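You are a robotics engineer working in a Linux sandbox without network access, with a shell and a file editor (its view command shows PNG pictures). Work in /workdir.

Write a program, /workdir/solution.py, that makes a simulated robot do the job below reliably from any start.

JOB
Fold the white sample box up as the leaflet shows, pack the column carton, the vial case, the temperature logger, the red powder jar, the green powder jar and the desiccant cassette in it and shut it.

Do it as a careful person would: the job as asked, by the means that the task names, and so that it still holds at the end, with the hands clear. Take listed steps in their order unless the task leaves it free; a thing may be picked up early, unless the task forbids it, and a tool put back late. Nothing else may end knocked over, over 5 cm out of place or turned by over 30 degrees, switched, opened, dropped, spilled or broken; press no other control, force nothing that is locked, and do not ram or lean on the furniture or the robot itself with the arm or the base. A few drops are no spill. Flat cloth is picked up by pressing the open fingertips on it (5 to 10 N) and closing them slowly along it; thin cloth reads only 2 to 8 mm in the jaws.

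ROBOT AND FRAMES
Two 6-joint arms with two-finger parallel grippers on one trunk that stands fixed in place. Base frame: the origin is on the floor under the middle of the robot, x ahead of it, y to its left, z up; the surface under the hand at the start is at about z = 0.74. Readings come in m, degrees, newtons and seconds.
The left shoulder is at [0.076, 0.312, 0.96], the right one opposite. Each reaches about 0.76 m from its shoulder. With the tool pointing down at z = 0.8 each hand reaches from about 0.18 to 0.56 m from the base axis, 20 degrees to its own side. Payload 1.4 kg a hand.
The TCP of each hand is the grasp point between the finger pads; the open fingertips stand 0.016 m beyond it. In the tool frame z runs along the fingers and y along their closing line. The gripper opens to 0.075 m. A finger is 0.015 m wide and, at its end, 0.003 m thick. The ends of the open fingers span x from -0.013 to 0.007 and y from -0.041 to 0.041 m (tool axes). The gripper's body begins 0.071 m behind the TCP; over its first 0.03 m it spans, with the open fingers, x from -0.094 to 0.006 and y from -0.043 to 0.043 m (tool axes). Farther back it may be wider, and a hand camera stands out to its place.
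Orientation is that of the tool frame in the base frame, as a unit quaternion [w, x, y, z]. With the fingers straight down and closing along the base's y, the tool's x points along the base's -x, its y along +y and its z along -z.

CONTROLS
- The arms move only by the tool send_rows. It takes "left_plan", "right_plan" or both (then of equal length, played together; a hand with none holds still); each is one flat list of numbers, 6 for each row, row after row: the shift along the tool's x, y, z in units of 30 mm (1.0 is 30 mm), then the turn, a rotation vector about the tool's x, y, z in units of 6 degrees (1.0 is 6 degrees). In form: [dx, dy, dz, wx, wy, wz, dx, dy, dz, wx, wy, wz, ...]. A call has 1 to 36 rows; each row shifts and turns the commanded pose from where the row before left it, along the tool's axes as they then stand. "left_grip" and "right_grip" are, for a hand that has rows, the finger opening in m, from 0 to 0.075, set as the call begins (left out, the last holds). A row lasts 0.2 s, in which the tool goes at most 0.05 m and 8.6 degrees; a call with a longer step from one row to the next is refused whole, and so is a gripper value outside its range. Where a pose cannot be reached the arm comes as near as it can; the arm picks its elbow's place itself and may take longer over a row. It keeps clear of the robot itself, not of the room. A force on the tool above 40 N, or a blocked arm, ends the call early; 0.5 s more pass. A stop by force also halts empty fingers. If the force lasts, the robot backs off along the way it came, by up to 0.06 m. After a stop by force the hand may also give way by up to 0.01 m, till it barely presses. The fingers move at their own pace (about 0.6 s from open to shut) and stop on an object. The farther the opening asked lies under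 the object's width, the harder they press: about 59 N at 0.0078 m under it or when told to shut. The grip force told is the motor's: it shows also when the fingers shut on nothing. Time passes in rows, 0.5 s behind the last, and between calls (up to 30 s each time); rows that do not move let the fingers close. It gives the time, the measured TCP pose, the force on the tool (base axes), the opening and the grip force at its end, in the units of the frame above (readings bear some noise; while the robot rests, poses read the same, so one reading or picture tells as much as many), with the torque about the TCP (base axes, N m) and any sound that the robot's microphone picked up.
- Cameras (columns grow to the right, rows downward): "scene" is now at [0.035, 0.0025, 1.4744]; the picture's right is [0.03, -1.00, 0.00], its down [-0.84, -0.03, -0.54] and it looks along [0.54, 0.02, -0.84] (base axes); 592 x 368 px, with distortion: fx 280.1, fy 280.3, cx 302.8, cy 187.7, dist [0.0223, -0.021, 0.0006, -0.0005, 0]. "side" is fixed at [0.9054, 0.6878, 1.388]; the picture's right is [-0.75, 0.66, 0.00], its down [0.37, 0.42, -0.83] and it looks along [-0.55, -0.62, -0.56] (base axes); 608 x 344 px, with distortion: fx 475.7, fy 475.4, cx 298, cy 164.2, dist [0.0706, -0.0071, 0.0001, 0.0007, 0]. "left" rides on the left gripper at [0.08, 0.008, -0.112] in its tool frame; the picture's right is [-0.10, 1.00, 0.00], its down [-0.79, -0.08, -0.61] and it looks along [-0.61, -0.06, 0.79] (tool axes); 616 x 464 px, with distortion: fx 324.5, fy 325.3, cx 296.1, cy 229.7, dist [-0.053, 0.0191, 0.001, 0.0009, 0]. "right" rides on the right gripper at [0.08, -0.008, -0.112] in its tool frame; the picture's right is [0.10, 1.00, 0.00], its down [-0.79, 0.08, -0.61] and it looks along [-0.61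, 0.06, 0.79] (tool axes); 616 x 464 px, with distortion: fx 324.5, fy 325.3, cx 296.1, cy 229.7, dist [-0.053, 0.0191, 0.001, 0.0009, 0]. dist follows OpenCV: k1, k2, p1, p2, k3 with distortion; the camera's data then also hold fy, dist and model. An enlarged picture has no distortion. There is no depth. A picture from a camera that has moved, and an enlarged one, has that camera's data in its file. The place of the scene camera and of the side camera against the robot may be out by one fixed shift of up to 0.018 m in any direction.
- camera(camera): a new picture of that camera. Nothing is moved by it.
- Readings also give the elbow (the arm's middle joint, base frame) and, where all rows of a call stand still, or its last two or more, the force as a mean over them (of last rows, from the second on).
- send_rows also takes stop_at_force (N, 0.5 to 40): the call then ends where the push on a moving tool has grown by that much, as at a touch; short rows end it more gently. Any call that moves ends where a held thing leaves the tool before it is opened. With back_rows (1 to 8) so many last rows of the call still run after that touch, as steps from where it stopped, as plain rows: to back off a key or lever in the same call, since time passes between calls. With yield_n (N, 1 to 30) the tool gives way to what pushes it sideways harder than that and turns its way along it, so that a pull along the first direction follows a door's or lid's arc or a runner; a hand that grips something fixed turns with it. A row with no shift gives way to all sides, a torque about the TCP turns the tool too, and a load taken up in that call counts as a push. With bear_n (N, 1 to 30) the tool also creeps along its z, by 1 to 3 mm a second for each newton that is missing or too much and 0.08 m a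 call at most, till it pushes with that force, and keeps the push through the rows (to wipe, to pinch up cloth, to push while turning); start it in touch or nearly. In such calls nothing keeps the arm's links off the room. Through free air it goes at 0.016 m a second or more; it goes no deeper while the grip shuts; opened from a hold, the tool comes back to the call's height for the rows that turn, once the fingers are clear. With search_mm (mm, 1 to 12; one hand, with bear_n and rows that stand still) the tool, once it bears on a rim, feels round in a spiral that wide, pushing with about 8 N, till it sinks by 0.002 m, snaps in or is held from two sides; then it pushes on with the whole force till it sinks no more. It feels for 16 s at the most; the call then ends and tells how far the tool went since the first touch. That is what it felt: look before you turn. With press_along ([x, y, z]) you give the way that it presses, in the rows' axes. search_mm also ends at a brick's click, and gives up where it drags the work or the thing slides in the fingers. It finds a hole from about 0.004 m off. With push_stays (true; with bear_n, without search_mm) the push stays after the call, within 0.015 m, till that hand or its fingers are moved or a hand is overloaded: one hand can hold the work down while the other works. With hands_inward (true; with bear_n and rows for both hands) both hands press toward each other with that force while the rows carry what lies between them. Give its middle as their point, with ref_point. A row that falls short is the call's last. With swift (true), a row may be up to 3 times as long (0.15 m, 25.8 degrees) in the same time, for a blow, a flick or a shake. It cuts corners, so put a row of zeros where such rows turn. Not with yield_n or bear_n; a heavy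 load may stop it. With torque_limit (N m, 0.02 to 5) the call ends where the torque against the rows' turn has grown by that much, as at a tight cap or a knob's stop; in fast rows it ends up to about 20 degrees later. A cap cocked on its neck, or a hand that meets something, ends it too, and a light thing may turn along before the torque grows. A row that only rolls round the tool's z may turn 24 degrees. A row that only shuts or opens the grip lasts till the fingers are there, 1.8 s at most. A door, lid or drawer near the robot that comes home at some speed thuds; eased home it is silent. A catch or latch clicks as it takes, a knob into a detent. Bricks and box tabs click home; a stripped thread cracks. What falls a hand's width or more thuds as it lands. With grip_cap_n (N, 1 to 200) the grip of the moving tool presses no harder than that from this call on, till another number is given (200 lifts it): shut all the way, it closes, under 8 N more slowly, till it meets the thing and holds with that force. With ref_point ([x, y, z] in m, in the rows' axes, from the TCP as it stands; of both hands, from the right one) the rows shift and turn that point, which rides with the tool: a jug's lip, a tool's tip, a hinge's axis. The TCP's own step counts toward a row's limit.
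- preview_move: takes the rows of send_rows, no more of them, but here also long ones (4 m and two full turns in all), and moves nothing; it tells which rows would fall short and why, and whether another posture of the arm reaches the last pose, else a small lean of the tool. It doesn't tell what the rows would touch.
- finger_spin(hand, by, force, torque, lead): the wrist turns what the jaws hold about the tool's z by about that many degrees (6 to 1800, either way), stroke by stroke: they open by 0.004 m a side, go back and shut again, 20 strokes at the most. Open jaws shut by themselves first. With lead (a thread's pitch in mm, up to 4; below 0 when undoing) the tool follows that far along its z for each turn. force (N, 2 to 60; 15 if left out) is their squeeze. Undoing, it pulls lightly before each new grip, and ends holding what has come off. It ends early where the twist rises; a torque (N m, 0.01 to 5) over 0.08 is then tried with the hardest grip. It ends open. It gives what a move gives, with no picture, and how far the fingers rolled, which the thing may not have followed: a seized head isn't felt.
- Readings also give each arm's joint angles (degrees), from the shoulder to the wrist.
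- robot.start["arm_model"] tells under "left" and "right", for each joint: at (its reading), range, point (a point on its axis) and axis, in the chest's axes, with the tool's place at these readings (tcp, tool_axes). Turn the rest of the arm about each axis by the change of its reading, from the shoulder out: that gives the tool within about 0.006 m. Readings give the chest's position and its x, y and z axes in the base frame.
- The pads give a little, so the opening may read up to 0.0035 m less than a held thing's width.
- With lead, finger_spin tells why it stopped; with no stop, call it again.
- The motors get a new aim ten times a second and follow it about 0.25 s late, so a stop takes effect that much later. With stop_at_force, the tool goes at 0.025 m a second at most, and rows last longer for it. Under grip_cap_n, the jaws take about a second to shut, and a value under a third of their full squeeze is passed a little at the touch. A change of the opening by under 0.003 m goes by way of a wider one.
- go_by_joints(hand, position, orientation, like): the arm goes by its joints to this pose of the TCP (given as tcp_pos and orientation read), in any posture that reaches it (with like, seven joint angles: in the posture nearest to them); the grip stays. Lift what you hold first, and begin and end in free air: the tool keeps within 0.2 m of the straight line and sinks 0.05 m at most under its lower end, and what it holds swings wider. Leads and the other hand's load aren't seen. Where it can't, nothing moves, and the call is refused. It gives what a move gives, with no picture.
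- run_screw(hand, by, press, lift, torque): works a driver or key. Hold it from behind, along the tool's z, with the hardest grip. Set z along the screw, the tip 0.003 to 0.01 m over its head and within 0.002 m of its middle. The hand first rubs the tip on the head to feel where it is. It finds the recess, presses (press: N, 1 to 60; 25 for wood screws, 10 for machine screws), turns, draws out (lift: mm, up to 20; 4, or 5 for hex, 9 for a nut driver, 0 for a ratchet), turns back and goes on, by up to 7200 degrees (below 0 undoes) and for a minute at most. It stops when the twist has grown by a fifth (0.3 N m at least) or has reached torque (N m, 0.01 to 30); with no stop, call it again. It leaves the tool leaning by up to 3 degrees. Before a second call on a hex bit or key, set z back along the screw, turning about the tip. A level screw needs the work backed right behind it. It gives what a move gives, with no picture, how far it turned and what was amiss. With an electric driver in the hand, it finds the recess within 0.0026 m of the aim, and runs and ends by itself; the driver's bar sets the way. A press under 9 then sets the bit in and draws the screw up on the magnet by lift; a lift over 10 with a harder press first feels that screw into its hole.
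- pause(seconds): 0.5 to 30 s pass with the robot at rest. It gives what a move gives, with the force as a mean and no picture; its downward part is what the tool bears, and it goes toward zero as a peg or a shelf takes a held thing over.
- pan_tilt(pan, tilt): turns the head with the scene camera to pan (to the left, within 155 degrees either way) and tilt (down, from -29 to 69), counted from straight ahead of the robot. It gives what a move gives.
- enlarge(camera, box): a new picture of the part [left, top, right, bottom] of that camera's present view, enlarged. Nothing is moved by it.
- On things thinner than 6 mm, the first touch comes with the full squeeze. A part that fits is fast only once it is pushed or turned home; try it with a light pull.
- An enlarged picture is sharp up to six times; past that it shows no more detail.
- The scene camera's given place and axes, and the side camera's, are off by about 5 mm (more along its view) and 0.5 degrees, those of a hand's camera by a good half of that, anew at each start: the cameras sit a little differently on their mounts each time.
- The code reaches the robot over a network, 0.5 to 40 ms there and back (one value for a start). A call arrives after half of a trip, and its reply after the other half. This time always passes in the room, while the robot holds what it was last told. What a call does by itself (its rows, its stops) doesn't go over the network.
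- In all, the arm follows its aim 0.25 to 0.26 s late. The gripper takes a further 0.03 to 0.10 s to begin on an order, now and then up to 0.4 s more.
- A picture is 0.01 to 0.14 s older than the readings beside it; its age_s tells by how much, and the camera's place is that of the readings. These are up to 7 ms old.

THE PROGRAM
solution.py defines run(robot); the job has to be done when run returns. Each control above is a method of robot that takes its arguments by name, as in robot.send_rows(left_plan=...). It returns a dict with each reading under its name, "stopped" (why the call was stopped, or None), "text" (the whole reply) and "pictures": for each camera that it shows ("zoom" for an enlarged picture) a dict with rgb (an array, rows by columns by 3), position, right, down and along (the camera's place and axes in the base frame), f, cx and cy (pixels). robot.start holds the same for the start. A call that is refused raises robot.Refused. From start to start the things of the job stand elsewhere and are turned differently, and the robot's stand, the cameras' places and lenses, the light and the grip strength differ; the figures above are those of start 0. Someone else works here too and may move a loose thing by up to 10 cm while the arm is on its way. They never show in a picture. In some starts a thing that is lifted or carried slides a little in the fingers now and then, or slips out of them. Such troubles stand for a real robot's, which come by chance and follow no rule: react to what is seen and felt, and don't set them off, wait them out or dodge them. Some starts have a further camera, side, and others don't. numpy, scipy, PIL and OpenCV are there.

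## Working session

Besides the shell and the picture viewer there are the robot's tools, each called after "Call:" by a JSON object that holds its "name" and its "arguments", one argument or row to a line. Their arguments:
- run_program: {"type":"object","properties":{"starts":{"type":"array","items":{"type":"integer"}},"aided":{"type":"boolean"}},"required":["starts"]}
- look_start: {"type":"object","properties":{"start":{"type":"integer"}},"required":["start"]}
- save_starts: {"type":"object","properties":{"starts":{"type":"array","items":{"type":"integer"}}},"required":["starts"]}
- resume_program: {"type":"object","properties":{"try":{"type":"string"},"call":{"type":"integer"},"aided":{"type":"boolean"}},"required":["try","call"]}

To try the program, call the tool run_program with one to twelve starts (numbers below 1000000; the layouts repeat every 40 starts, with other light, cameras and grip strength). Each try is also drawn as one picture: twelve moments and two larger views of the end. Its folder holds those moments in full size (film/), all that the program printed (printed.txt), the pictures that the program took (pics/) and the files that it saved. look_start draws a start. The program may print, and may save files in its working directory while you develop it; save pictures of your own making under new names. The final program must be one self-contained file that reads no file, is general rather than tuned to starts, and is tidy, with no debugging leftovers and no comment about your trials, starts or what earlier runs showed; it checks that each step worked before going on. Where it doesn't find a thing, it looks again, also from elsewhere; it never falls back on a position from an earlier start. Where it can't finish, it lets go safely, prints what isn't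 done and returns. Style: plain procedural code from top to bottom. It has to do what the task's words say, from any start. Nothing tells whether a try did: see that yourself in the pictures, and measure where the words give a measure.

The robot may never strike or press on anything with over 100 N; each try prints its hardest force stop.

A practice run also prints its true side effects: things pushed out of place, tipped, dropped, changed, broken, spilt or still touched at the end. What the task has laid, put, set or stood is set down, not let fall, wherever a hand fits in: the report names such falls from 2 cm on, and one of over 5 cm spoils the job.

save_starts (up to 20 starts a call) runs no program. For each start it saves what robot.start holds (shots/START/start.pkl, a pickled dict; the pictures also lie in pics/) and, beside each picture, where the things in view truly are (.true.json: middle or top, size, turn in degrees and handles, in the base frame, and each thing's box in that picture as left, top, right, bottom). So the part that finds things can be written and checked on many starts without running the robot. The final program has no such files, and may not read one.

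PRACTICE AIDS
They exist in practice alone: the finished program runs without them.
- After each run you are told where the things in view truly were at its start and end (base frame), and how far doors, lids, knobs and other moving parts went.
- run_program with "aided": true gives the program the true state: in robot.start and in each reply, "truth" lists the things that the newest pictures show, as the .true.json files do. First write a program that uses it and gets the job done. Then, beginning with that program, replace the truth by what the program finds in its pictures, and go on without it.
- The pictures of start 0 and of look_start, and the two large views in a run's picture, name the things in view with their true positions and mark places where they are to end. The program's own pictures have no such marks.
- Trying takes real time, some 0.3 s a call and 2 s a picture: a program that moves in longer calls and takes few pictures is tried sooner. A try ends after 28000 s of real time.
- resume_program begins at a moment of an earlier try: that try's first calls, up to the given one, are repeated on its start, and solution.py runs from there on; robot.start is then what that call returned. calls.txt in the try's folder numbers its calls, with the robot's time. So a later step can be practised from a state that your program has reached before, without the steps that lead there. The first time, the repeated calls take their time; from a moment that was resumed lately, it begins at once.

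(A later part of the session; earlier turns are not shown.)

```bash
cd /workdir; cat src/e_box.py src/f_look.py src/f_table.py src/h_shift.py
```

```text
# ---------------------------------------------------------------- the box as hinged panels

SIDES = {'near': -1, 'far': 1}
SIDE_WALLS = 'near wall', 'far wall'


def both_halves(half):
    return half + [(-x, y) for x, y in half[::-1]]


def panel_table():
    """For each panel: its parent, a point of its crease, the way outward from it, and its outline in the flat blank."""
    panels = {'bottom': (None, (0, 0), (0, 1), both_halves([(101.5, -86.6), (101.5, 86.6)])),
              'front wall': ('bottom', (0, 86.6), (0, 1), both_halves([(103, 86.6), (103, 134.6)])),
              'wall top': ('front wall', (0, 134.6), (0, 1), both_halves([(103, 134.6), (99.1, 141.4)])),
              'inner wall': ('wall top', (0, 141.4), (0, 1),
                             both_halves([(99.1, 141.4), (96.2, 186.7), (73, 186.7), (72, 189.7), (40, 189.7), (39, 186.7)])),
              'back wall': ('bottom', (0, -86.6), (0, -1), both_halves([(103, -86.6), (103, -135.1)])),
              'lid': ('back wall', (0, -135.1), (0, -1), both_halves([(98.2, -135.1), (98.2, -297.4)])),
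              'lid flap': ('lid', (0, -297.4), (0, -1), both_halves([(92.1, -297.4), (92.1, -302.2), (80.8, -340.4)]))}
    for side, s in SIDES.items():
        for name, parent, crease, out, outline in (
                ('wall', 'bottom', (101.5, 0), (1, 0), [(101.5, -83.1), (150, -83.1), (150, 83.1), (101.5, 83.1)]),
                ('front ear', side + ' wall', (126.5, 83.1), (0, 1), [(105, 83.1), (148.1, 83.1), (148.1, 122.1), (138.1, 142.2), (105, 142.2)]),
                ('back ear', side + ' wall', (126.5, -83.1), (0, -1), [(105, -83.1), (148.1, -83.1), (148.1, -121), (138, -140.9), (105, -140.9)]),
                ('wing', 'lid', (98.2, -232), (1, 0), [(98.2, -143), (109.2, -146.1), (125, -163.2), (137.4, -186.6), (137.4, -278.3), (98.2, -293.8)])):
            panels[side + ' ' + name] = parent, (s * crease[0], crease[1]), (s * out[0], out[1]), [(s * x, y) for x, y in outline]
    return {name: (parent, vec(*crease, CARD / 2), vec(*out, 0), np.array([(x, y, CARD / 2) for x, y in outline]))
            for name, (parent, crease, out, outline) in panels.items()}


PANELS = panel_table()


def panel_pose(name, place=None, angles=None):
    """The pose that takes a panel's points in the flat blank to where they are now."""
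    parent, crease, out, _ = PANELS[name]
    if parent is None:
        return box_pose(state['place'] if place is None else place)
    R = turn(np.cross(out, Z) * (state['angles'] if angles is None else angles)[name])
    return compose(panel_pose(parent, place, angles), (crease - R @ crease, R))


def on_box(*point):
    p, B = box_pose(state['place'])
    return p + B @ vec(*point)


def box_axes():
    return box_pose(state['place'])[1]


def panel_corners(name, place=None):
    p, R = panel_pose(name, place)
    return p + PANELS[name][3] @ R.T


# ---------------------------------------------------------------- seeing the box
# The hinged model's cut edges and folds are laid over a picture; the state that meets the most of its edges is the true one.

NAMES = list(PANELS)
PARENTS = np.array([NAMES.index(PANELS[name][0] or name) for name in NAMES])
STEP, DARKER, FLUTES = range(3)     # an edge shows as a step either way, as a step into the dark, or as the brown line of the cut board
BOUNDS = np.array([(outline.min(0), outline.max(0)) for *_, outline in PANELS.values()])


def edge_table():
    """Points along the panels' borders: the panel's number, the point, the outward normal, and whether it lies on the panel's crease."""
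    rows = []
    for index, (name, (parent, crease, out, outline)) in enumerate(PANELS.items()):
        children = [child for child in PANELS.values() if child[0] == name]
        for a, b in zip(outline, np.roll(outline, -1, 0)):
            normal = unit(np.cross(b - a, Z))
            normal *= np.sign(normal @ (a - outline.mean(0)))
            count = int(norm(b - a) / 4.5)
            for point in (a + (b - a) * (i + 0.5) / count for i in range(count)):
                if parent and not any(abs((point - child[1]) @ child[2]) < 0.1 for child in children):
                    rows.append((index, point, normal, abs((point - crease) @ out) < 0.1))
    return [np.array(column) for column in zip(*rows)]


EDGES = edge_table()


def moved_by(names):
    """The numbers of the panels that move with some creases."""
    moved = set()
    for index, name in enumerate(NAMES):
        if name in names or PARENTS[index] in moved:
            moved.add(index)
    return sorted(moved)


def box_edges(view, place, angles, unknown=()):
    """The edges that a camera sees: points, the way across each in the picture, weights, and how each shows."""
    poses = [panel_pose(name, place, angles) for name in NAMES]
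    origins, turns = np.array([pose[0] for pose in poses]), np.array([pose[1] for pose in poses])
    index, points, normals, fold = EDGES
    camera = view['pose'][0]
    R = turns[index]
    points, normals, faces = origins[index] + np.einsum('nij,nj->ni', R, points), np.einsum('nij,nj->ni', R, normals), R[:, :, 2]
    eye = camera - points
    eye /= np.linalg.norm(eye, axis=1)[:, None]
    others = turns[PARENTS[index], :, 2]
    facing, open_cut = np.sum(faces * eye, 1), ~fold & (np.sum(normals * eye, 1) > 0.3)
    convex = np.minimum(facing, np.sum(others * eye, 1)) < 0
    front = faces * np.sign(facing)[:, None]
    aside = np.where(fold[:, None], (faces + others) * np.where(convex, -0.9, 1.3)[:, None], front * CARD / 2)
    weights = np.where(fold, (np.sum(faces * others, 1) < 0.85) * np.where(convex, 0.7, 0.3), 1) * ~np.isin(index, unknown)
    # Take out what the other panels or the robot's plate hide.
    local, lens = (points - origins[:, None]) @ turns, np.einsum('ki,kij->kj', camera - origins, turns)[:, None]
    part = (CARD / 2 - local[..., 2]) / (lens[..., 2] - local[..., 2])
    hit = (local + part[..., None] * (lens - local))[..., :2]
    hides = (part * norm(camera - points[0]) > 4.5) & (part < 1) & np.all((hit > BOUNDS[:, None, 0, :2]) & (hit < BOUNDS[:, None, 1, :2]), -1)
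    hides[list(unknown)] = hides[index, np.arange(len(index))] = False
    pixels = project(view, points)
    seen = (weights > 0) & ~hides.any(0) & (points[:, 0] + eye[:, 0] * (PLATE[1][2] - points[:, 2]) / eye[:, 2] > PLATE[1][0])
    seen &= np.all((pixels > 0) & (pixels < view['rgb'].shape[1::-1]), 1)
    along = project(view, points + np.cross(normals, faces)) - pixels
    length = np.linalg.norm(along, axis=1) + 1e-9
    across = along[:, ::-1] * vec(1, -1) / length[:, None]
    across *= np.sign(np.sum(across * (project(view, points + normals - front) - pixels), 1))[:, None]
    weights = weights * length / length.max()
    cut, apart = seen & open_cut, np.interp(np.abs(facing), (0.03, 0.12), (0.5, 1))
    groups = ((seen, points + aside, weights * apart, np.where(open_cut & (np.abs(facing) > 0.15), DARKER, STEP)),
              (cut, points - aside, weights * apart * 0.6, np.full(len(cut), STEP)), (cut, points, weights, np.full(len(cut), FLUTES)))
    return [np.concatenate(column) for column in zip(*[(at[use], across[use], weight[use], kind[use]) for use, at, weight, kind in groups])]


def slopes(view, blur):
    """The picture's contrast per pixel, to the right and downward, and its thin brown lines."""
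    levels = cv2.GaussianBlur(np.log(view['rgb'] @ vec(0.1, 0.4, 0.5) + 25).astype(np.float32), (0, 0), blur)
    blue = cv2.GaussianBlur(np.log(view['rgb'][..., 2] + np.float32(12)), (0, 0), 0.7)
    lines = cv2.GaussianBlur(cv2.morphologyEx(blue, cv2.MORPH_BLACKHAT, np.ones((7, 7))), (0, 0), blur)
    slope = np.stack([*np.gradient(levels)[::-1], np.maximum(lines - 0.03, 0) * 0.4], -1) * np.float32(np.hypot(blur, 0.7))
    slope[:2] = slope[-2:] = slope[:, :2] = slope[:, -2:] = 0
    clear = np.ones(levels.shape, np.uint8)
    for *middle, radius in np.vstack([arm_spheres(hand, where(hand), opening(hand)) for hand in HANDS]):
        depth = max((middle - view['pose'][0]) @ view['pose'][1][:, 2], 100)
        cv2.circle(clear, project(view, middle).astype(int).tolist(), int((radius + 6) * view['f'][0] / depth), 0, -1)
    return slope * clear[..., None]


def evidence(view, slope, edges, shifts=np.zeros((1, 3))):
    """How well some edges show in the picture, for each of some shifts of the box."""
    points, across, weights, kind = edges
    pixels = project(view, points + shifts[:, None]).astype(np.float32)
    found = cv2.remap(slope, pixels[..., 0], pixels[..., 1], cv2.INTER_LINEAR)
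    step = found[..., 0] * across[:, 0] + found[..., 1] * across[:, 1]
    step = np.where(kind == DARKER, -step, np.abs(step)) - 0.6 * np.abs(found[..., 0] * across[:, 1] - found[..., 1] * across[:, 0])
    step = np.where(kind == FLUTES, found[..., 2], np.maximum(step, 0))
    return (step / (step + 0.07) - 0.22) @ weights


def match_box(view, place, names, reach, twist):
    """The place of the box, up to `reach` mm and `twist` degrees from a guess, going by the panels whose angles are known."""
    slope = slopes(view, 2)
    grid = np.array([(x, y, 0) for x in range(-reach, reach + 1, 4) for y in range(-reach, reach + 1, 4)], float)
    best = (-np.inf, place)
    for angle in np.arange(-twist, twist + 0.1, 1.5):
        edges = [column[::2] for column in box_edges(view, place + Z * angle, state['angles'], moved_by(names))]
        scores = evidence(view, slope, edges, grid)
        if scores.max() > best[0]:
            best = scores.max(), place + Z * angle + grid[np.argmax(scores)]
    return best[1]


def climb(worth, start, steps):
    """Improve some numbers one at a time, in ever smaller steps."""
    best, value = np.array(start, float), worth(start)
    for step in np.concatenate([np.diag(steps) * scale for scale in (1, 1, 0.5, 0.5, 0.25)]):
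        for way in (1, -1):
            while (better := worth(best + step * way)) > value:
                best, value = best + step * way, better
    return best, value


HEM = 'front wall', 'wall top', 'inner wall'
LID = 'back wall', 'lid'


def likely_angles(names):
    """The states that some creases may be in."""
    if names == HEM:
        return [(89, 85, 94)] + [(front, top, both - top) for front in range(0, 92, 4) for top in (3, 28) for both in range(40, 130, 5)]
    if names[:2] == LID:
        states = [(back, both - back) for back in range(0, 95, 5) for both in np.arange(back - 6, back + (25 if back < 60 else 95), 1.5)]
        flap = state['angles']['lid flap']
        return [(back, lid, 90 if back + lid > 168 else min(flap, 80))[:len(names)] for back, lid in states]
    if len(names) == 3:
        return [(wall, ear, ear) for wall in range(-4, 103, 2) for ear in ((0, -10, -20, -30, -42) if wall > 72 else (0,))]
    return [(angle,) for angle in range(-46 if names[0].endswith(' ear') else -10, 112, 2)]


def fit_box(view, place, names):
    """The box's place and the named creases' angles that fit a picture best, and the share of the edges that were found."""
    walls = [side + ' wall' for side in SIDES if side + ' wall' not in names and state['angles'][side + ' wall'] > 60]

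    def angles(numbers):
        return {**state['angles'], **dict(zip(list(names) + walls, numbers[3:]))}

    def worth(numbers, slope, unknown=()):
        return evidence(view, slope, box_edges(view, numbers[:3], angles(numbers), unknown))[0]

    sharp, soft = slopes(view, 0.8), slopes(view, 1.5)
    place, _ = climb(lambda numbers: worth(numbers, sharp, moved_by(names)), place, (2, 2, 0.6))
    options = sorted(likely_angles(names), key=lambda option: -worth(vec(*place, *option), soft)) if names else [()]
    starts = []
    for option in options[:40]:
        if len(starts) < 3 and all(norm(np.subtract(option, other)) > 7 for other in starts):
            starts.append(option)
    fits = [climb(lambda numbers: worth(numbers, sharp), vec(*place, *option), (1, 1, 0.3) + (2,) * len(names)) for option in starts]
    numbers = vec(*max(fits, key=lambda fit: fit[1])[0], *(state['angles'][wall] for wall in walls))
    numbers, value = climb(lambda numbers: worth(numbers, sharp), numbers, (1, 1, 0.3) + (1,) * len(names) + (3,) * len(walls))
    return numbers[:3], angles(numbers), value / box_edges(view, numbers[:3], angles(numbers))[2].sum()


def box_view(place, reach, names=()):
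    """An enlarged picture of the box and of `reach` mm round it."""
    corners = np.vstack([panel_corners(name, place) for name in PANELS])
    if 'lid' in names:
        corners = np.vstack([corners] + [on_box(x, y, z) for x in (-100, 100) for y, z in ((-260, 170), (-90, 215), (90, 60))])
    return scene_view(np.vstack([corners + vec(x, y, 15) for x in (-reach, reach) for y in (-reach, reach)]))


def look(*names, expected=None):
    """Clear the view and measure the box's place and the angles of the named creases."""
    park(*HANDS)
    place = state['place'] if expected is None else expected
    fits = []
    for reach, twist in ((32, 6), (140, 36)):
        view = box_view(place, reach, names)
        fits.append(fit_box(view, match_box(view, place, names, reach, twist), names))
        sighted(view, place, names, *fits[-1])
        if fits[0][2] > 0.8 * state['share']:
            break
    found, angles, share = max(fits, key=lambda fit: fit[2])
    if share < 0.06:
        raise Trouble('the box was lost from view')
    if norm((found - fits[0][0]) * vec(1, 1, 3)) > 6:
        state.update(place=found, share=0)
        return look(*names)
    found, angles, share = fits[0]
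    state.update(place=found, angles=angles, share=share)


def glance(*names):
    """Measure the box's place past the hands, leaving out the panels that the named creases move."""
    view = box_view(state['place'], 20)
    sharp = slopes(view, 0.8)
    rough = match_box(view, state['place'], names, 20, 4.5)
    state['place'], value = climb(lambda place: evidence(view, sharp, box_edges(view, place, state['angles'], moved_by(names)))[0], rough, (2, 2, 0.6))
    sighted(view, rough, (), state['place'], state['angles'], value / 100)


# ---------------------------------------------------------------- the free part of the table

MAP_CORNER, MAP_SHAPE, MAP_STEP = vec(60, -760), (190, 290), 4


def map_points():
    rows, columns = np.mgrid[:MAP_SHAPE[0], :MAP_SHAPE[1]]
    return np.stack([MAP_CORNER[0] + rows * MAP_STEP, MAP_CORNER[1] + columns * MAP_STEP, np.full(MAP_SHAPE, TABLE)], -1)


def behind_robot(view, points):
    """Which points the robot hides from a camera."""
    eye = view['pose'][0]
    rays = points - eye
    rays = rays / np.linalg.norm(rays, axis=-1, keepdims=True)
    hidden = (eye + rays * (PLATE[1][2] - eye[2]) / rays[..., 2:])[..., 0] < PLATE[1][0]
    for hand in HANDS:
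        shoulder, elbow = chain(hand, inverse(hand, where(hand))[0])[1][1:3]
        for *middle, radius in list(arm_spheres(hand, where(hand), 75)) + [(*shoulder, 60), (*elbow, 55)]:
            hidden |= np.linalg.norm(np.cross(middle - eye, rays), axis=-1) < radius + 12
    return hidden


def map_table(view):
    """Note the table's near edge, and how far each spot is from anything but the box."""
    flat, seen = overhead(view, cv2.GaussianBlur(view['rgb'].astype(np.float32), (0, 0), 0.8), MAP_CORNER, MAP_SHAPE, MAP_STEP, TABLE)
    seen &= ~behind_robot(view, map_points())
    card = np.zeros(MAP_SHAPE, np.uint8)
    for name in PANELS:
        cv2.fillPoly(card, [np.round((panel_corners(name)[:, :2] - MAP_CORNER) / MAP_STEP)[:, ::-1].astype(np.int32)], 1)
    apart = cv2.distanceTransform(1 - card, cv2.DIST_L2, 3) * MAP_STEP
    levels = np.log(flat + 5)
    change = levels - np.median(levels[seen & (apart > 12) & (apart < 40)], axis=0)
    light, tint = change.mean(-1), np.ptp(change, axis=-1)
    first_seen = np.argmax(seen.any(1))
    seen &= apart > 14
    band = np.abs(map_points()[0, :, 1] - state['place'][1] + 100) < 250
    off = (seen & ((light < -0.45) | (tint > 0.1)))[:, band].sum(1) > 0.6 * np.maximum(seen[:, band].sum(1), 10)
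    off[int((state['place'][0] - 100 - MAP_CORNER[0]) / MAP_STEP):] = False
    last = np.flatnonzero(off).max(initial=first_seen - 3)
    sharp = cv2.morphologyEx(light, cv2.MORPH_GRADIENT, np.ones((3, 3))) > 0.17
    other = (seen & (sharp | (tint > 0.12) | (light > 0.42))).astype(np.uint8)
    other[:last + 6] = 0
    _, labels, sizes, _ = cv2.connectedComponentsWithStats(other)
    other &= sizes[labels, cv2.CC_STAT_AREA] > 25
    state['table edge'] = MAP_CORNER[0] + (last + 1) * MAP_STEP
    state['free'] = cv2.distanceTransform(1 - other, cv2.DIST_L2, 3) * MAP_STEP


def free_round(points):
    """The least distance from some points to anything else on the table."""
    cells = (np.atleast_2d(points)[:, :2] - MAP_CORNER) / MAP_STEP
    return map_coordinates(state['free'], cells.T, order=1, mode='constant').min()


# ---------------------------------------------------------------- moving the box to where a step has room

HANDY = vec(395, -200, 0)       # where both arms reach the box best


def wall_pose(name, side, height, place):
    """The tool astride a side wall, its fingertips `height` mm up the wall."""
    p, R = panel_pose(name, place, {name: max(state['angles'][name], 75)})
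    _, point, out, _ = PANELS[name]
    up, inward = R @ out, R @ Z
    axes = np.array([np.cross(side * inward, -up), side * inward, -up]).T
    return p + R @ point + up * height - axes @ TIP, axes


def bottom_pose(spot, spin, height, place):
    """The open fingertips `height` mm over a spot of the box's bottom."""
    p, B = box_pose(place)
    R = B @ turn(Z * spin) @ DOWN
    return p + B @ vec(*spot, CARD + height) - R @ TIP, R


def best_hold(places):
    """A way to take the box along through some places: the poses above and along the way, whether a wall is gripped, and the margin."""
    holds = [([wall_pose(side + ' wall', way, height, place) for height, place in [(95, places[0])] + [(26, place) for place in places]], True)
             for side in SIDES if state['angles'][side + ' wall'] > 60 for way in (1, -1)]
    if state['angles']['front wall'] < 20 and places[0][2] == places[-1][2]:
        holds += [([bottom_pose((x, -30), spin, height, place) for height, place in [(80, places[0])] + [(0, place) for place in places]], False)
                  for x in (0, -40, 40) for spin in (0, 45)]
    poses, gripped = first_fit(holds, lambda hold: room('right', hold[0], 40))
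    return poses, gripped, room('right', poses, 40)


def places_to(goal):
    return [state['place'] + (goal - state['place']) * t for t in np.linspace(0, 1, 5)]


def shift_box(goal):
    """Slide the box to a new place, by a wall or with the fingertips pressed on its bottom."""
    (above, *way), gripped, _ = best_hold(places_to(goal))
    if gripped:
        if swing('right', above, grip=36, grip_cap_n=200) and arrive('right', way[0], step=20, within=2) and set_grip('right', 0, grip_cap_n=25):
            glide('right', way[1:], step=10, swivel=3)
        set_grip('right', 36, rows=2, grip_cap_n=200)
    elif swing('right', above, grip=75, grip_cap_n=200) and glide('right', [raised(way[0], 8), way[0]], [np.zeros(3), -Z * 6], step=12):
        pull = unit(way[-1][0] - way[0][0]) * 3
        if glide('right', way[1:], -Z * 6 + pull, step=7):
            glide('right', way[-1:], -Z * 6 + pull + np.clip(way[-1][0] - where('right')[0], -25, 25) * vec(0.16, 0.16, 0), rest=3)
    log('  shifted', 'wall' if gripped else 'drag')
    lift_off('right', 75)
    look(expected=goal)


def box_free(place):
    """How far the box, at some place, is from the other things."""
    outlines = [panel_corners(name, place) for name in PANELS]
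    points = np.vstack([a + (np.roll(a, 1, 0) - a) * t for a in outlines for t in (0, 0.25, 0.5, 0.75)])
    return free_round(points[points[:, 0] > state['table edge']])


def on_table(*points):
    """How far some points keep from the table's edge and from other things."""
    return min(np.min(np.array(points)[:, 0]) - state['table edge'] + 6, free_round(np.array(points)) + 6)


def footing(place):
    """How far the box's weight lies behind the table's edge."""
    p, B = box_pose(place)
    return min(p[0], (p + B @ vec(0, -75, 0))[0]) - state['table edge']


def can_shift(goal):
    way = places_to(goal)
    return min(box_free(place) for place in way[1:-1]) > min(box_free(way[0]), 4) - 2 and best_hold(way)[2] > -6


def better_place(margin, present, enough):
    """The handiest place at which `margin()` is enough, or else the one with the most; None if no place beats the present margin."""
    now = state['place']

    def cost(place):
        return norm((place - now) * vec(1, 0.7, 3)) + 0.8 * norm((place - HANDY) * vec(1, 0.7, 4))

    flat = max(state['angles'][name] for name in SIDE_WALLS) <= 60
    places = [vec(x, y, angle) for x in range(320, 501, 12) for y in range(-368, 25, 28) for angle in ([now[2]] if flat else range(-24, 25, 8))]
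    places = sorted((place for place in places if footing(place) > 50 and norm((place - now) * vec(1, 1, 3)) > 8), key=cost)
    best, most = None, -np.inf
    for place in places[:900]:
        if box_free(place) < 4:
            continue
        state['place'] = place
        value = margin()
        state['place'] = now
        worth = min(value, enough + 10) - 0.04 * max(cost(place) - cost(places[0]) - 60, 0)
        if value > present + 3 and worth > most and can_shift(place):
            best, most = place, worth
            if worth >= enough:
                break
    return best


def make_room(margin, needed=6, must=-25):
    """Move the box, if need be, to a place where `margin()` is good."""
    for _ in range(4):
        present = min(margin(), 2 * (footing(state['place']) - 35))
        goal = better_place(margin, present, needed + 9) if present < needed else None
        if goal is None:
            break
        log('  make room', round(present), goal)
        state['shifts'] += 1
        if state['shifts'] > 40:
            break
        shift_box(goal)
    if margin() < must:
        raise Trouble('no place was found where the arms reach the box')
```

```bash
cd /workdir; cat src/k_front.py src/l_pack.py
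```

```text
# ---------------------------------------------------------------- the front wall and its inner wall
# The right hand holds the front wall upright, the left one tucks the inner wall down round the ears and clamps it,
# and the right one presses the wall top until the tabs click into their slots.

FRONT_ROLL = 31


def front_crease():
    return crease_at('front wall', 1, 28, 4.5)


def stand_front(goal):
    """Raise the front wall toward an angle and hold it there."""
    crease = front_crease()
    pin = widest_pin(crease) + 3.5 * (crease['angle'] > 38)
    pin, start = min(pin, 32.5), np.clip(1.6 * (pin - 32.5), 0, 10) - 2
    if catch_flap(crease, pin, jaw_opening(crease, pin - 1, FRONT_ROLL, goal), FRONT_ROLL, start):
        set_grip('right', None, rows=3, grip_cap_n=14)
    rlog(crease, 'stand')
    return not state['lost']['right']


def front_upright():
    """See where the held front wall stands and set it upright. False if the finger behind it leaves the inner wall no room."""
    glance(*HEM)
    crease = front_crease()
    pin, width, roll = bite_now(crease)
    goal = jaw_opening(crease, pin, roll, 88)
    rlog(crease, 'glance %.1f' % goal)
    if pin + crease['flex'] < 26.5 or abs(goal - width) > 9 or (where('right')[1] @ vec(0, -width / 2, 16) + where('right')[0])[2] > TABLE + 12:
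        return False
    if abs(goal - width) > 1:
        set_grip('right', goal, rows=4, grip_cap_n=16)
    rlog(crease, 'upright')
    return opening('right') < goal + 2.5 and set_grip('right', None, rows=1, grip_cap_n=40)


def hem_pose(y, z, roll, width, lean=11):
    """The left tool with its inner fingertip at (y, z), near the front wall's near end."""
    R = box_axes() @ turn(-X * roll) @ turn(-Y * lean) @ DOWN
    return on_box(-81, y, z) - R @ vec(6, -width / 2, 16), R


def hem_top_pose(z):
    R = box_axes() @ turn(X * 6) @ turn(Y * 8) @ turn(-Z * 65) @ DOWN
    return on_box(84, 83, z) - R @ vec(-3, 0, 16), R


def hem_room():
    crease = front_crease()
    plunge = hem_pose(72, 30, 22, 46)
    bent = loaded('left', plunge, wrench(plunge[1], box_axes() @ vec(0, 7, -5)))
    press = hem_top_pose(53)
    margins = (lambda: on_table(on_box(-83, 75, 0)), lambda: 485 - norm((press[0] - ARM_BASE['right'])[:2]),
               lambda: room('left', [hem_pose(74, 14, 2, 22, 3), hem_pose(74, 90, 2, 22, 3), plunge, bent, hem_pose(57, 62, 28, 46)], 46, park_pose('right')),
               lambda: room('right', [press, raised(press, 50), bite_pose(crease, 30, 55, FRONT_ROLL), bite_pose(crease, 5, 75, -2, 115)], 52, park_pose('left')) - 5)
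    return least(margin() for margin in margins)


def tuck_inner_wall():
    """Press the inner wall down along an arc and pinch it to the front wall."""
    if not arrive('left', hem_pose(63, 98, 28, 46), hem_pose(63, 80, 28, 46), step=15, within=2, grip=46):
        return False
    for angle, push in ((-8, 2), (8, 5), (25, 7), (42, 8), (58, 8)):
        y, z = 89 - 32 * cos(angle), 57 - 32 * sin(angle)
        pose = hem_pose(y, z, 28 if angle < 50 else 22, 46)
        load = wrench(pose[1], box_axes() @ vec(0, sin(max(angle, 0)), -cos(angle)) * push, vec(6, -23, 16))
        if not glide('left', [pose], [load], rest=2) or where('left')[0][2] > pose[0][2] + 15:
            hemlog(y, z)
            return False
        hemlog(y, z)
    return (glide('left', [hem_pose(73, 27, 16, 28)], box_axes() @ vec(0, 6, -5), grip=28, grip_cap_n=55, rest=3)
            and glide('left', [hem_pose(75, 26, 12, 16)], box_axes() @ vec(0, 2, -6), grip=0, rest=3))


def leave_hem():
    """Draw the right hand out from beside the left one."""
    p, R = where('right')
    way = [(p + box_axes() @ vec(*by), R) for by in ((0, 0, 0), (7, 1, 14), (22, -6, 44), (40, -30, 74), (45, -100, 105))]
    return glide('right', way, step=12, rest=0, grip=opening('right') + 4, grip_cap_n=200)


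def clamp_hem():
    """Take the hem deep between the left fingers."""
    for y, z, roll, width, push in ((78, 34, 4, 12, (0, 0, -5)), (74, 32, 2, 22, (0, 1, -2)), (74, 14, 2, 22, (0, 1, -7)), (79, 14, 0, 10, (0, 0, -5))):
        if not glide('left', [hem_pose(y, z, roll, width, 3)], box_axes() @ vec(*push), grip=width * (width > 20), grip_cap_n=200, rest=3):
            return False
        hemlog(y, z)
    return True


def press_hem():
    """Press the wall top down while the left fingers let the inner wall slip into its slots."""
    park('right')
    state['angles'].update(dict.fromkeys(SIDE_WALLS, 88))
    glance(*HEM)
    top, clicks = hem_top_pose(53), state['clicks']
    hemlog(0, 2)
    aside = top[0] + box_axes() @ vec(0, -90, 50), top[1]
    if (swing('right', aside, grip=0, grip_cap_n=20) and arrive('right', raised(top, 40), raised(top, 12), step=20, within=1.5)
            and glide('left', [where('left')], grip=0, grip_cap_n=6, rest=3) and glide('right', [top], -Z * 10) and glide('right', [top], -Z * 29, rest=30)):
        hemlog(0, 29)
        for width, press in ((15, 29), (26, 29), (0, 29), (26, 29), (0, 31), (26, 31), (0, 33), (26, 33)):
            if state['clicks'] > clicks + 1 or not (glide('right', [top], -Z * press, rest=0) and set_grip('left', width, rows=7, grip_cap_n=30)):
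                break
            hemlog(width, press)
        set_grip('left', 30, rows=15, grip_cap_n=200)
    lift_off('right', 50)
    withdraw('right')


def make_hem():
    make_room(hem_room, 0)
    checkpoint('front')
    if not (stand_front(86) and front_upright()):
        dwell(3)
        let_go(front_crease())
    elif swing('left', hem_pose(140, 112, 28, 44), grip=44, grip_cap_n=200) and tuck_inner_wall():
        hemlog(0, 1)
        if leave_hem() and clamp_hem():
            press_hem()
        lift_off('left', 90, grip=30, grip_cap_n=200)
    else:
        peek('hem')
        p, R = where('left')
        glide('left', [(p, R), hem_pose(60, 62, 28, 46), hem_pose(63, 100, 28, 46), hem_pose(140, 110, 28, 46)], step=12, grip=46, rest=0)
        let_go(front_crease())


def hem_locked():
    angles = state['angles']
    return angles['front wall'] > 82 and angles['wall top'] > 74 and flap_angle('inner wall') > 168


def roll_in_front():
    for _ in range(12):
        state['most press'] = 25
        if flap_angle('front wall') < 13:
            crease_flap('inner wall', 81, 62, 58)
            crease_flap('front wall', 25, 18, 15)
        if flap_angle('front wall') < 42.5:
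            make_room(lambda: bite_room(front_crease()), 3)
            if stand_front(82):
                dwell(5)
            let_go(front_crease())
        else:
            make_hem()
        look(*HEM)
        if hem_locked():
            state['angles'].update({**dict.fromkeys(SIDE_WALLS, 89), **{side + ' front ear': 90 for side in SIDES}})
            return
    raise Trouble('the inner wall would not lock')


# ---------------------------------------------------------------- packing

PAD = vec(-3, 0, 8)


def grasp_pose(foot, heading, lean, roll, back, width):
    """The tool at a thing that stands on `foot`. `heading` is the way that the fingers' sloping edge faces, `back` the offset from the middle."""
    R = turn(Z * heading) @ turn(X * roll) @ turn(-Y * lean) @ DOWN
    low = 2 + 10 * sin(lean) + 8 * cos(lean) + abs(sin(roll)) * (width / 2 + 3)
    return foot - turn(Z * heading) @ X * back + Z * low - R @ PAD, R


def put_pose(name, lean, roll, back):
    (_, width, _), place, _ = GOODS[name]
    return grasp_pose(on_box(*place, CARD), state['place'][2] - 90, lean, roll, back, width)


def packing_room():
    return least(room('left', [raised(put_pose(name, 24, 5, 0), up) for up in (0, 75)], 60, park_pose('right')) for name in GOODS)


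def choose_grasp(name, found):
    """A grasp (heading, lean, roll, offset, roll when put down) that leaves the arm room at the thing and at its place in the box."""
    (length, width, _), foot = found['size'], found['foot']
    radial = atan2(*(foot - ARM_BASE['left'])[1::-1])
    headings = [found['heading'] + 180 * k for k in range(-2, 3)] if length > width else [-90, -60, -120, -30, 0, 30]
    headings = [heading for heading in headings if abs(heading - radial) < 112]
    grasps = [(heading, lean, roll * np.sign(radial - heading), back * (length - width), roll * np.sign(radial - heading) / 2 + more)
              for roll, back in ((0, 0), (0, 0.2), (6, 0.2), (12, 0.2), (18, 0.2), (24, 0.2)) for lean in (18, 26, 8)
              for heading in headings for more in (0, 6)]

    def margin(grasp):
        heading, lean, roll, back, then = grasp
        poses = grasp_pose(foot, heading, lean, roll, back, width + 20), put_pose(name, lean, then, back)
        return room('left', [raised(pose, up) for pose in poses for up in (0, 75)], width + 25)

    return first_fit(grasps, margin, 8)


def holding(found):
    return abs(opening('left') - found['size'][1] - 1) < 7


def pick_up(name, found):
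    """Take a thing in the left hand. Gives the grasp, or None if the thing isn't held."""
    for _ in range(3):
        heading, lean, roll, back, _ = grasp = choose_grasp(name, found)
        width = found['size'][1]
        above = raised(grasp_pose(found['foot'], heading, lean, roll, back, width + 20), 70)
        if not swing('left', above, grip=width + 24, grip_cap_n=200, rest=2):
            return None
        seen = find_thing(name, hand_view('left'), found['size'])
        if seen is None:
            return None
        turned = (seen['heading'] - found['heading'] + 90) % 180 - 90 if found['size'][0] > found['size'][1] else 0
        along, across, _ = turn(-Z * heading) @ (seen['foot'] - found['foot'])
        if abs(along) < 14 and abs(across) < 8 and abs(turned) < 10:
            break
        found = seen
    else:
        return None
    pose = grasp_pose(found['foot'] + turn(Z * heading) @ vec(along / 4, across / 2, 0), heading + turned / 2, lean, roll, back, width + 20)
    log('  grasp', name, np.round(grasp), room('left', [pose]).round())
    if arrive('left', raised(pose, 28), pose, step=15, within=1.5, tries=2) and set_grip('left', 0, rows=5, grip_cap_n=25) and holding(found):
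        if glide('left', [raised(pose, 28)], step=10, rest=0) and holding(found):
            return grasp
    lift_off('left', 60, grip=width + 24, grip_cap_n=200)
    return None


def carry_in(name, found, grasp):
    """Carry the held thing low to the box and set it down in its place."""
    _, lean, _, back, roll = grasp
    put = put_pose(name, lean, roll, back)
    start = aim('left')
    if (move('left', raised(start, 42), step=25) and swing('left', raised(put, 68)) and holding(found)
            and arrive('left', raised(put, 28), step=15, within=2, tries=1) and holding(found)):
        arrive('left', raised(put, -0.5), step=7, within=3, tries=1)
        log('  down', (where('left')[0] - put[0]), wrist_force('left'))
        set_grip('left', found['size'][1] + 9, rows=2, grip_cap_n=200)
    elif holding(found):
        set_down()
    lift_off('left', max(TABLE + 95 - where('left')[0][2], 10))


def set_down():
    """Lower whatever the left hand holds until it rests, and open the fingers."""
    regain('left')
    move('left', raised(aim('left'), TABLE + 20 - aim('left')[0][2]), step=8, stop_at_force=6)
    set_grip('left', opening('left') + 12, grip_cap_n=200)


def packed(name, found, slack):
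    """Whether a thing lies flat in the box, within `slack` mm of its place and clear of where the wings and the flap come down."""
    corners = (thing_corners(found) - on_box(0, 0, 0)) @ box_axes()
    off = norm((found['foot'] - on_box(*GOODS[name][1], 0))[:2])
    return off < slack and np.abs(corners[:, 0]).max() < 92 and -88 < corners[:, 1].min() < corners[:, 1].max() < 70


def pack():
    tries = dict.fromkeys(GOODS, 0)
    while True:
        look()
        for name, found in find_things().items():
            if not packed(name, found, 11 + 8 * tries[name]):
                break
        else:
            return
        tries[name] += 1
        if tries[name] > 5:
            raise Trouble('the %s could not be packed' % name)
        grasp = pick_up(name, found)
        if grasp is not None:
            carry_in(name, found, grasp)
```

```bash
cd /workdir; cat src/m_lid.py src/n_run.py src/g_things.py
```

```text
# ---------------------------------------------------------------- the back wall and the lid

def flap_pose(back, lid, height):
    """The right tool astride the lid's flap, with the back wall and the lid at the given angles."""
    p, R = panel_pose('lid flap', angles={**state['angles'], 'back wall': back, 'lid': lid})
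    axes = R @ turn(X * 90) @ turn(-Y * 12) @ DOWN
    return p + R @ (PANELS['lid flap'][1] - Y * height) - axes @ TIP, axes


def sweep_pose(back, lid, reach=24):
    """The closed right jaws behind the lid's top end, `reach` mm past it."""
    p, R = panel_pose('lid', angles={'back wall': back, 'lid': lid})
    roll = np.interp(back + lid, (45, 100, 150), (45, 20, 10))
    axes = box_axes() @ turn(X * roll) @ turn(-Y * np.interp(back + lid, (30, 80, 130, 165), (10, 25, 25, 10))) @ DOWN
    down = box_axes() @ turn(X * min(roll - 13, 90 - back - lid)) @ -Z
    return p + R @ vec(0, -297.4, 0) + down * reach - axes @ vec(0, 3, 16), axes


def behind_lid_pose(back, lid, up=0):
    p, R = sweep_pose(back, lid)
    return eased('right', (p + box_axes() @ vec(0, -28, up), R))


def lid_top_pose(lid, along):
    """The closed right fingertips on the lid, `along` mm from its hinge."""
    p, R = panel_pose('lid', angles={'back wall': 90, 'lid': lid})
    axes = box_axes() @ turn(X * 25) @ turn(-Y * 10) @ DOWN
    return p + R @ vec(0, -135.1 - along, -1) - axes @ TIP, axes


def left_tips_pose(x, y, z, roll):
    """The closed left fingertips at a point of the box, with the hand leaning toward the tray."""
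    R = box_axes() @ turn(-X * roll) @ DOWN
    return on_box(x, y, z) - R @ TIP, R


def tuck_pose(lid, flap, along):
    """The closed left fingertips on the flap's outer face."""
    p, R = panel_pose('lid flap', angles={'back wall': 90, 'lid': lid, 'lid flap': flap})
    return left_tips_pose(*box_axes().T @ (p + R @ vec(0, -297.4 - along, -1) - on_box(0, 0, 0)), 52)


def lid_room():
    right = [sweep_pose(*step) for step in ((55, 12), (90, 15), (90, 30))] + [behind_lid_pose(40, 0), lid_top_pose(45, 130), lid_top_pose(90, 110)]
    if state['angles']['back wall'] < 25:
        right += [flap_pose(0, 0, 90), flap_pose(0, 0, 16), flap_pose(40, 14, 16), behind_lid_pose(14, 0)]
    left = left_tips_pose(-20, -10, 3, 35), left_tips_pose(0, 91, 42, 58), left_tips_pose(0, 160, 110, 58), tuck_pose(71, 102, 31)
    margins = (packing_room, lambda: room('right', right, 10, park_pose('left')) + 4, lambda: room('left', left, 10, park_pose('right')),
               lambda: on_table(on_box(-50, -10, 0)))
    return least(margin() for margin in margins)


def sweep(steps, push=1.6, **options):
    pushes = [box_axes() @ vec(0, sin(back + lid), cos(back + lid)) * push for back, lid in steps]
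    return glide('right', [sweep_pose(*step) for step in steps], pushes, step=10, swivel=5, **options)


def get_behind_lid(back, lid):
    return (swing('right', behind_lid_pose(back, lid, 70), grip=0, grip_cap_n=20)
            and glide('right', [behind_lid_pose(back, lid), sweep_pose(back, lid)], step=15, swivel=7, rest=0))


def leave_lid():
    """Draw the right hand back from behind the lid."""
    p, R = where('right')
    glide('right', [eased('right', (p + box_axes() @ vec(0, -45, 15), R))], step=25, rest=0)
    regain('right')


def raise_lid():
    """The left fingertips hold the bottom down while the right hand lifts the lid by its flap and then pushes it up from behind."""
    for _ in range(3):
        make_room(lid_room)
        on = left_tips_pose(-20, -10, CARD, 35)
        back, lid = state['angles']['back wall'], state['angles']['lid']
        ready = (swing('left', raised(on, 90), grip=0, grip_cap_n=20)
                 and glide('left', [raised(on, 8), on, on], [np.zeros(3), np.zeros(3), -Z * 14], step=12))
        if ready and back + lid < 11:
            ready = (swing('right', flap_pose(back, lid, 90), grip=40, grip_cap_n=200) and arrive('right', flap_pose(back, lid, 16), step=20, within=2)
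                     and set_grip('right', 0, rows=4, grip_cap_n=25) and opening('right') > 1)
            steps = (8, 8), (22, 14), (45, 14)
            ready = (ready and glide('right', [flap_pose(*step, 16) for step in steps],
                                     [box_axes() @ vec(0, sin(step[0]), cos(step[0])) * 1.5 for step in steps], step=10, rest=12)
                     and glide('right', [flap_pose(24, 3, 16)], step=12, rest=0))
            p, R = where('right')
            glide('right', [(p, R), (p, R), (p - R[:, 2] * 45, R), (p - R[:, 2] * 45 + Z * 30, R)], step=12, grip=45, grip_cap_n=200, rest=0)
            back, lid = 14, 0
        if ready and get_behind_lid(back, lid):
            if sweep([step for step in ((22, 6), (35, 12), (55, 14), (75, 14), (90, 17)) if step[0] > back], rest=20):
                sweep([(75, 14), (50, 6), (40, 0)], 0, rest=0)
            leave_lid()
        lift_off('left', 95)
        look(*LID)
        if state['angles']['back wall'] > 28:
            return
    raise Trouble('the lid would not stay up')


def lower_lid():
    """Bring the lid down to just above the front wall, with the left fingertips keeping the box from sliding."""
    back, lid = state['angles']['back wall'], state['angles']['lid']
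    if not (swing('left', left_tips_pose(0, 130, 100, 58), grip=0, grip_cap_n=20)
            and arrive('left', left_tips_pose(0, 110, 42, 58), left_tips_pose(0, 91, 42, 58), step=15, within=2) and get_behind_lid(back, lid)):
        return False
    steps = [step for step in ((60, 14), (78, 14), (90, 16), (90, 30)) if sum(step) > back + lid + 4]
    if steps and not sweep(steps, rest=0):
        return False
    for lid, along in ((45, 130), (58, 118), (70, 110)):
        if lid == 70 and not glide('left', [left_tips_pose(0, 135, 50, 58), left_tips_pose(0, 135, 100, 58)], step=15, rest=0):
            return False
        pose = lid_top_pose(lid, along)
        if not glide('right', [pose], box_axes() @ vec(0, cos(lid), -sin(lid)) * 1.2, step=8, rest=2) or where('right')[0][2] > pose[0][2] + 9:
            return False
        say(lid)
    return True


def tuck_flap():
    """Push the flap in behind the front wall while the lid comes down."""
    start = min(state['angles']['lid flap'], 80)
    if not arrive('left', tuck_pose(71, start - 25, 34), step=15, within=2):
        return False
    push = 1
    for flap in (start - 5, 88, 104, 104, 104, 104):
        pose, way = tuck_pose(71, flap, 31), box_axes() @ vec(0, cos(70 + flap), -sin(70 + flap))
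        if not glide('left', [pose], way * push, rest=2):
            return False
        short = (fingertips(pose) - fingertips(where('left'))) @ way
        say('tuck %.1f %.1f' % (push, short))
        if flap > 100 and short < 1.5:
            break
        push += 2 if flap < 100 else min(0.5 + 0.3 * short, 2)
    goal = lid_top_pose(80, 110)
    done = glide_both({'right': [goal], 'left': [tuck_pose(76, 103, 30)]}, {'right': -Z * 3, 'left': box_axes() @ -Y * push})
    say('down')
    return done and where('right')[0][2] < goal[0][2] + 4


def lid_shut():
    angles = state['angles']
    return angles['back wall'] > 84 and angles['back wall'] + angles['lid'] > 176 and angles['lid flap'] > 70


def shut_lid():
    for _ in range(4):
        make_room(lid_room, 0)
        tucked = state['angles']['back wall'] + state['angles']['lid'] > 166 and state['angles']['lid flap'] > 70
        if tucked:
            tucked = swing('right', raised(lid_top_pose(80, 110), 50), grip=0, grip_cap_n=20)
        else:
            tucked = lower_lid() and tuck_flap()
            if not tucked: peek('lid')
            p, R = where('left')
            glide('left', [(p + box_axes() @ vec(0, 30, 15), R), (p + box_axes() @ vec(0, 110, 70), R)], step=20, rest=0)
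        if tucked and glide('right', [lid_top_pose(91, 110)], -Z * 6, rest=2) and glide('right', [lid_top_pose(91, 110)], -Z * 11, rest=30):
            lift_off('right', 70)
        else:
            glide('right', [lid_top_pose(45, 130), sweep_pose(90, 16), sweep_pose(60, 14), sweep_pose(40, 8)], step=15, swivel=7, rest=0)
            leave_lid()
        look(*LID, 'lid flap')
        if lid_shut():
            return
    raise Trouble('the lid would not stay shut')


# ---------------------------------------------------------------- the job

def measure_blank(guess):
    """Find the flat blank in an enlarged picture of the scene camera."""
    view = scene_view(blank_corners(guess))
    place, share = match_blank(view, guess, (36, 36), guess[2] + np.arange(-8, 9, 2), 3)
    return view, place, share


def get_bearings():
    """Find the blank, use its outline to learn the errors of the arms and the cameras, and map the table round it."""
    park(*HANDS)
    for _ in range(3):
        _, before, _ = measure_blank(find_blank())
        views = survey(before)
        view, after, share = measure_blank(before)
        if share > 0.3 and norm((after - before) * vec(1, 1, 2)) < 7:
            place, sightings = calibrate(views, before)
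            log('calibrated', place, true_place(), len(views), [sum(s[0]['hand'] == hand for s in sightings) for hand in HANDS])
            if all(sum(found[0]['hand'] == hand for found in sightings) >= 3 for hand in HANDS):
                break
    else:
        raise Trouble('the flat box could not be measured')
    seen, _, _ = sight_blank(view, after)
    state['scene_error'] = difference(view['given'], compose(box_pose(place), seen))
    state.update(place=place, angles=dict.fromkeys(PANELS, 0.0), share=0.45, shifts=0)
    state['right end'] = place[1] - 520
    map_table(scene_view())
    log('scene', state['scene_error'], 'edge', state['table edge'])


def fold_sides():
    for side in SIDES:
        crease_flap(side + ' wall', 86.5, 83.5, 79)


def crease_lid():
    for side in SIDES:
        crease_flap(side + ' wing', 93, 89.5, 87)
    crease_flap('lid flap', 66, 60, 55)


def let_go_safely():
    if 8 < opening('left') < 60 and state['reply']['left_grip_force'] > 5:
        set_down()
    for hand in HANDS:
        if where(hand)[0][2] < TABLE + 110:
            lift_off(hand, 80, grip=min(opening(hand) + 25, 75), grip_cap_n=200)
    park(*HANDS)


STEPS = (('finding the box', get_bearings), ('the side walls', fold_sides), ('the ears', fold_ears), ('the front wall', roll_in_front),
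         ("the lid's wings and flap", crease_lid), ('the back wall', raise_lid), ('packing', pack), ('shutting the lid', shut_lid))


def run(robot):
    begin(robot)
    for index, (_, step) in enumerate(STEPS):
        try:
            step()
        except (Trouble, robot.Refused) as trouble:
            let_go_safely()
            print('Stopped: %s. Not done: %s.' % (trouble, ', '.join(name for name, _ in STEPS[index:])))
            return
    print('The box is folded, packed and shut.')


# ---------------------------------------------------------------- the things to pack
# For each: its length, width and height, its place on the box's bottom (where it lies along y), and its hue in degrees.

GOODS = {'column carton': ((115, 28, 20), (67, -8), 217), 'vial case': ((66, 42, 20), (15, -41), 26),
         'temperature logger': ((58, 24, 17), (20, 31), 52), 'red powder jar': ((36, 36, 21), (-44, -52), 0),
         'green powder jar': ((36, 36, 21), (-60, -7), 135), 'desiccant cassette': ((50, 34, 18), (-22, 34), 272)}


def thing_corners(found, inset=0):
    """Points round a thing's coloured part, `inset` mm inside it; of a jar, that part is its cap."""
    length, width, height = found['size']
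    if length == width:
        corners = [((width / 2 - inset) * cos(a), (width / 2 - inset) * sin(a), z) for a in range(0, 360, 20) for z in (height - 9 + inset, height - inset)]
    else:
        corners = [(x * (length / 2 - inset), y * (width / 2 - inset), z) for x in (-1, 1) for y in (-1, 1) for z in (inset, height - inset)]
    return found['foot'] + np.array(corners) @ turn(Z * found['heading']).T


def coloured_patches(view, hue, scale):
    """The outlines of the patches of some hue; `scale` is the picture's pixels per mm."""
    smooth = cv2.GaussianBlur(view['rgb'].astype(np.float32) + 4, (0, 0), 0.7)
    pale = smooth[(np.ptp(smooth, axis=-1) < 0.33 * smooth.max(-1)) & (smooth.max(-1) > 90)]
    white = np.median(pale / pale.mean(-1, keepdims=True), 0) if len(pale) else 1
    hues, saturation, value = cv2.split(cv2.cvtColor((smooth / white / 255).astype(np.float32), cv2.COLOR_RGB2HSV))
    off = np.abs((hues - hue + 180) % 360 - 180)
    mask = (off < (13 if hue < 90 else 27)) & (saturation > (0.5 if 10 < hue < 90 else 0.33)) & (value > 0.1)

    def disc(size):
        return cv2.getStructuringElement(cv2.MORPH_ELLIPSE, (int(size * scale) | 1,) * 2)

    def outlines(mask):
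        return cv2.findContours(mask, cv2.RETR_EXTERNAL, cv2.CHAIN_APPROX_NONE)[0]

    mask = cv2.morphologyEx(mask.astype(np.uint8), cv2.MORPH_CLOSE, disc(4.5))
    cv2.drawContours(mask, outlines(mask), -1, 1, -1)
    return [cv2.convexHull(outline)[:, 0] for outline in outlines(cv2.morphologyEx(mask, cv2.MORPH_OPEN, disc(4.5)))]


def fit_thing(view, hull, size):
    """The place of a thing of some size whose outline fits a patch best, and the misfit in mm."""
    at, axes = view['pose']
    ray = axes @ vec(*(hull.mean(0) - view['centre']) / view['f'], 1)
    depth = (TABLE + 3 + size[2] * 0.7 - at[2]) / min(ray[2], -0.1)
    ways = np.array([(cos(a), sin(a)) for a in range(0, 360, 10)])
    reach = (hull @ ways.T).max(0) + 0.5

    def thing(x):
        return dict(foot=vec(x[0], x[1], TABLE + 3), heading=x[2], size=size)

    def misses(x):
        miss = ((project(view, thing_corners(thing(x), 4)) @ ways.T).max(0) - reach) * depth / view['f'][0] + 3
        return miss - 0.75 * miss.mean()

    fit = min((least_squares(misses, vec(*(at + ray * depth)[:2], heading), loss='soft_l1', diff_step=1e-4, max_nfev=25)
               for heading in ((-100, -40, 20) if size[0] != size[1] else (20,))), key=lambda fit: fit.cost)
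    return thing(fit.x), np.sqrt(np.mean(fit.fun ** 2))


def find_thing(name, view, known=None):
    """A thing's foot, heading and size as it lies, or None if the picture doesn't show it."""
    (length, width, height), _, hue = GOODS[name]
    scale = view['f'][0] * max(-view['pose'][1][2, 2], 0.6) / (view['pose'][0][2] - TABLE - height)
    best = (3.5, None)
    for hull in coloured_patches(view, hue, scale):
        if 0.2 < cv2.contourArea(hull) / (scale ** 2 * length * width) < 5:
            for size, doubt in (((length, width, height), 0), ((length, height, width), 0.7))[:1 + (length > width)]:
                found, misfit = fit_thing(view, hull, known or size)
                if misfit + doubt < best[0] and found['foot'][0] > state['table edge'] and norm(found['foot'] - on_box(0, 200, 0)) < 450:
                    best = misfit + doubt, found
    spotted(name, view, best)
    return best[1]


def find_things():
    """Where each thing is: looked for from above, then in a wider picture, and then with the left hand's camera."""
    found = dict.fromkeys(GOODS)
    for attempt in range(5):
        if attempt < 2:
            wide = 120 * attempt
            view = scene_view(np.array([on_box(x, y, 0) for x in (-190 - wide, 230 + wide) for y in (-100 - wide, 470 + wide)]))
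        else:
            target = on_box(*((0, 0), (-60, 280), (60, 280))[attempt - 2], 0)
            swing('left', looking_pose('left', target, turn(-Z * 30) @ turn(-Y * 20) @ DOWN, 300), rest=2)
            view = hand_view('left')
        found = {name: thing or find_thing(name, view) for name, thing in found.items()}
        if all(found.values()):
            return found
    raise Trouble('the %s was not found' % next(name for name in GOODS if not found[name]))
```

```bash
cd /workdir; for s in 14 18; do echo "=== $s"; awk '/CHECKPOINT s7_/{f=1} f' runs/084_start$s/log.txt | cut -c1-200; done; ls runs/084_start14 runs/084_start14/looks | head -80
```

```text
=== 14
CHECKPOINT s7_711 t 1419.4
   real 2975 cpu 67
   45 L=45 LF=66 [0. 2. 0.] R [  6. 145.] L [92. 42.]
   58 L=57 LF=66 [0. 2. 0.] R [ 14. 117.] L [91. 42.]
   70 B=90 L=69 LF=66 [0. 1. 0.] R [20. 92.] L [136.  99.]
   tuck 1.0 -2.0 L=70 LF=69 [0. 1. 0.] R [19. 92.] L [91. 80.]
   tuck 3.0 -1.8 L=76 LF=87 [0. 1. 0.] R [18. 91.] L [79. 72.]
   tuck 5.0 -2.5 L=76 LF=104 [-1.  1.  0.] R [18. 91.] L [69. 72.]
   down L=86 LF=91 [-3. -8.  0.] R [16. 69.] L [68. 58.]
  look #731 t1467 B=95 L=88 LF=87 () [403.   6.  -2.] 0.34 ERR [ 0.8 -5.  -0.2]
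CHECKPOINT s8_731 t 1467.0
   real 3081 cpu 69
=== 18
CHECKPOINT s7_679 t 1360.5
   real 2679 cpu 96
   45 L=45 LF=65 [0. 4. 0.] R [  6. 144.] L [91. 42.]
   58 L=58 LF=65 [-1.  4.  0.] R [ 15. 116.] L [91. 42.]
   70 B=90 L=70 LF=65 [-1.  3.  0.] R [19. 90.] L [136.  99.]
   tuck 1.0 0.1 L=70 LF=65 [-1.  3.  0.] R [19. 90.] L [91. 83.]
   tuck 3.0 -1.7 L=76 LF=80 [-2.  0.  0.] R [18. 89.] L [78. 74.]
   tuck 5.0 -3.3 L=77 LF=95 [-2. -2.  0.] R [17. 89.] L [69. 72.]
   down L=80 LF=90 [-4. -5.  0.] R [16. 81.] L [67. 68.]
  peek #694 lid
  look #701 t1406 B=95 L=90 LF=91 (B=51 L=46 LF=66) [ 356. -124.   -9.] 0.24 
CHECKPOINT s8_701 t 1405.6
   real 2772 cpu 98
runs/084_start14:
calls.txt
ck_front340.pkl
ck_s1_34.pkl
ck_s2_200.pkl
ck_s3_242.pkl
ck_s4_384.pkl
ck_s5_598.pkl
ck_s6_616.pkl
ck_s7_711.pkl
ck_s8_731.pkl
film
film.png
log.txt
looks
pics
printed.txt
solution.py

runs/084_start14/looks:
0041.pkl
0054.pkl
0066.pkl
0078.pkl
0091.pkl
0103.pkl
0115.pkl
0128.pkl
0140.pkl
0151.pkl
0163.pkl
0176.pkl
0188.pkl
0200.pkl
0210.pkl
0220.pkl
0230.pkl
0240.pkl
0241.pkl
0242.pkl
0255.pkl
0268.pkl
0280.pkl
0292.pkl
0305.pkl
0317.pkl
0330.pkl
0340.pkl
0349.pkl
0371.pkl
0384.pkl
0393.pkl
0406.pkl
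0419.pkl
0432.pkl
0444.pkl
0457.pkl
0470.pkl
0483.pkl
0495.pkl
0508.pkl
0520.pkl
0530.pkl
0540.pkl
0551.pkl
0562.pkl
0574.pkl
0585.pkl
0598.pkl
0616.pkl
0617.pkl
0632.pkl
0646.pkl
0663.pkl
0679.pkl
0695.pkl
0710.pkl
0731.pkl
t0620col.pkl
t0635via.pkl
```

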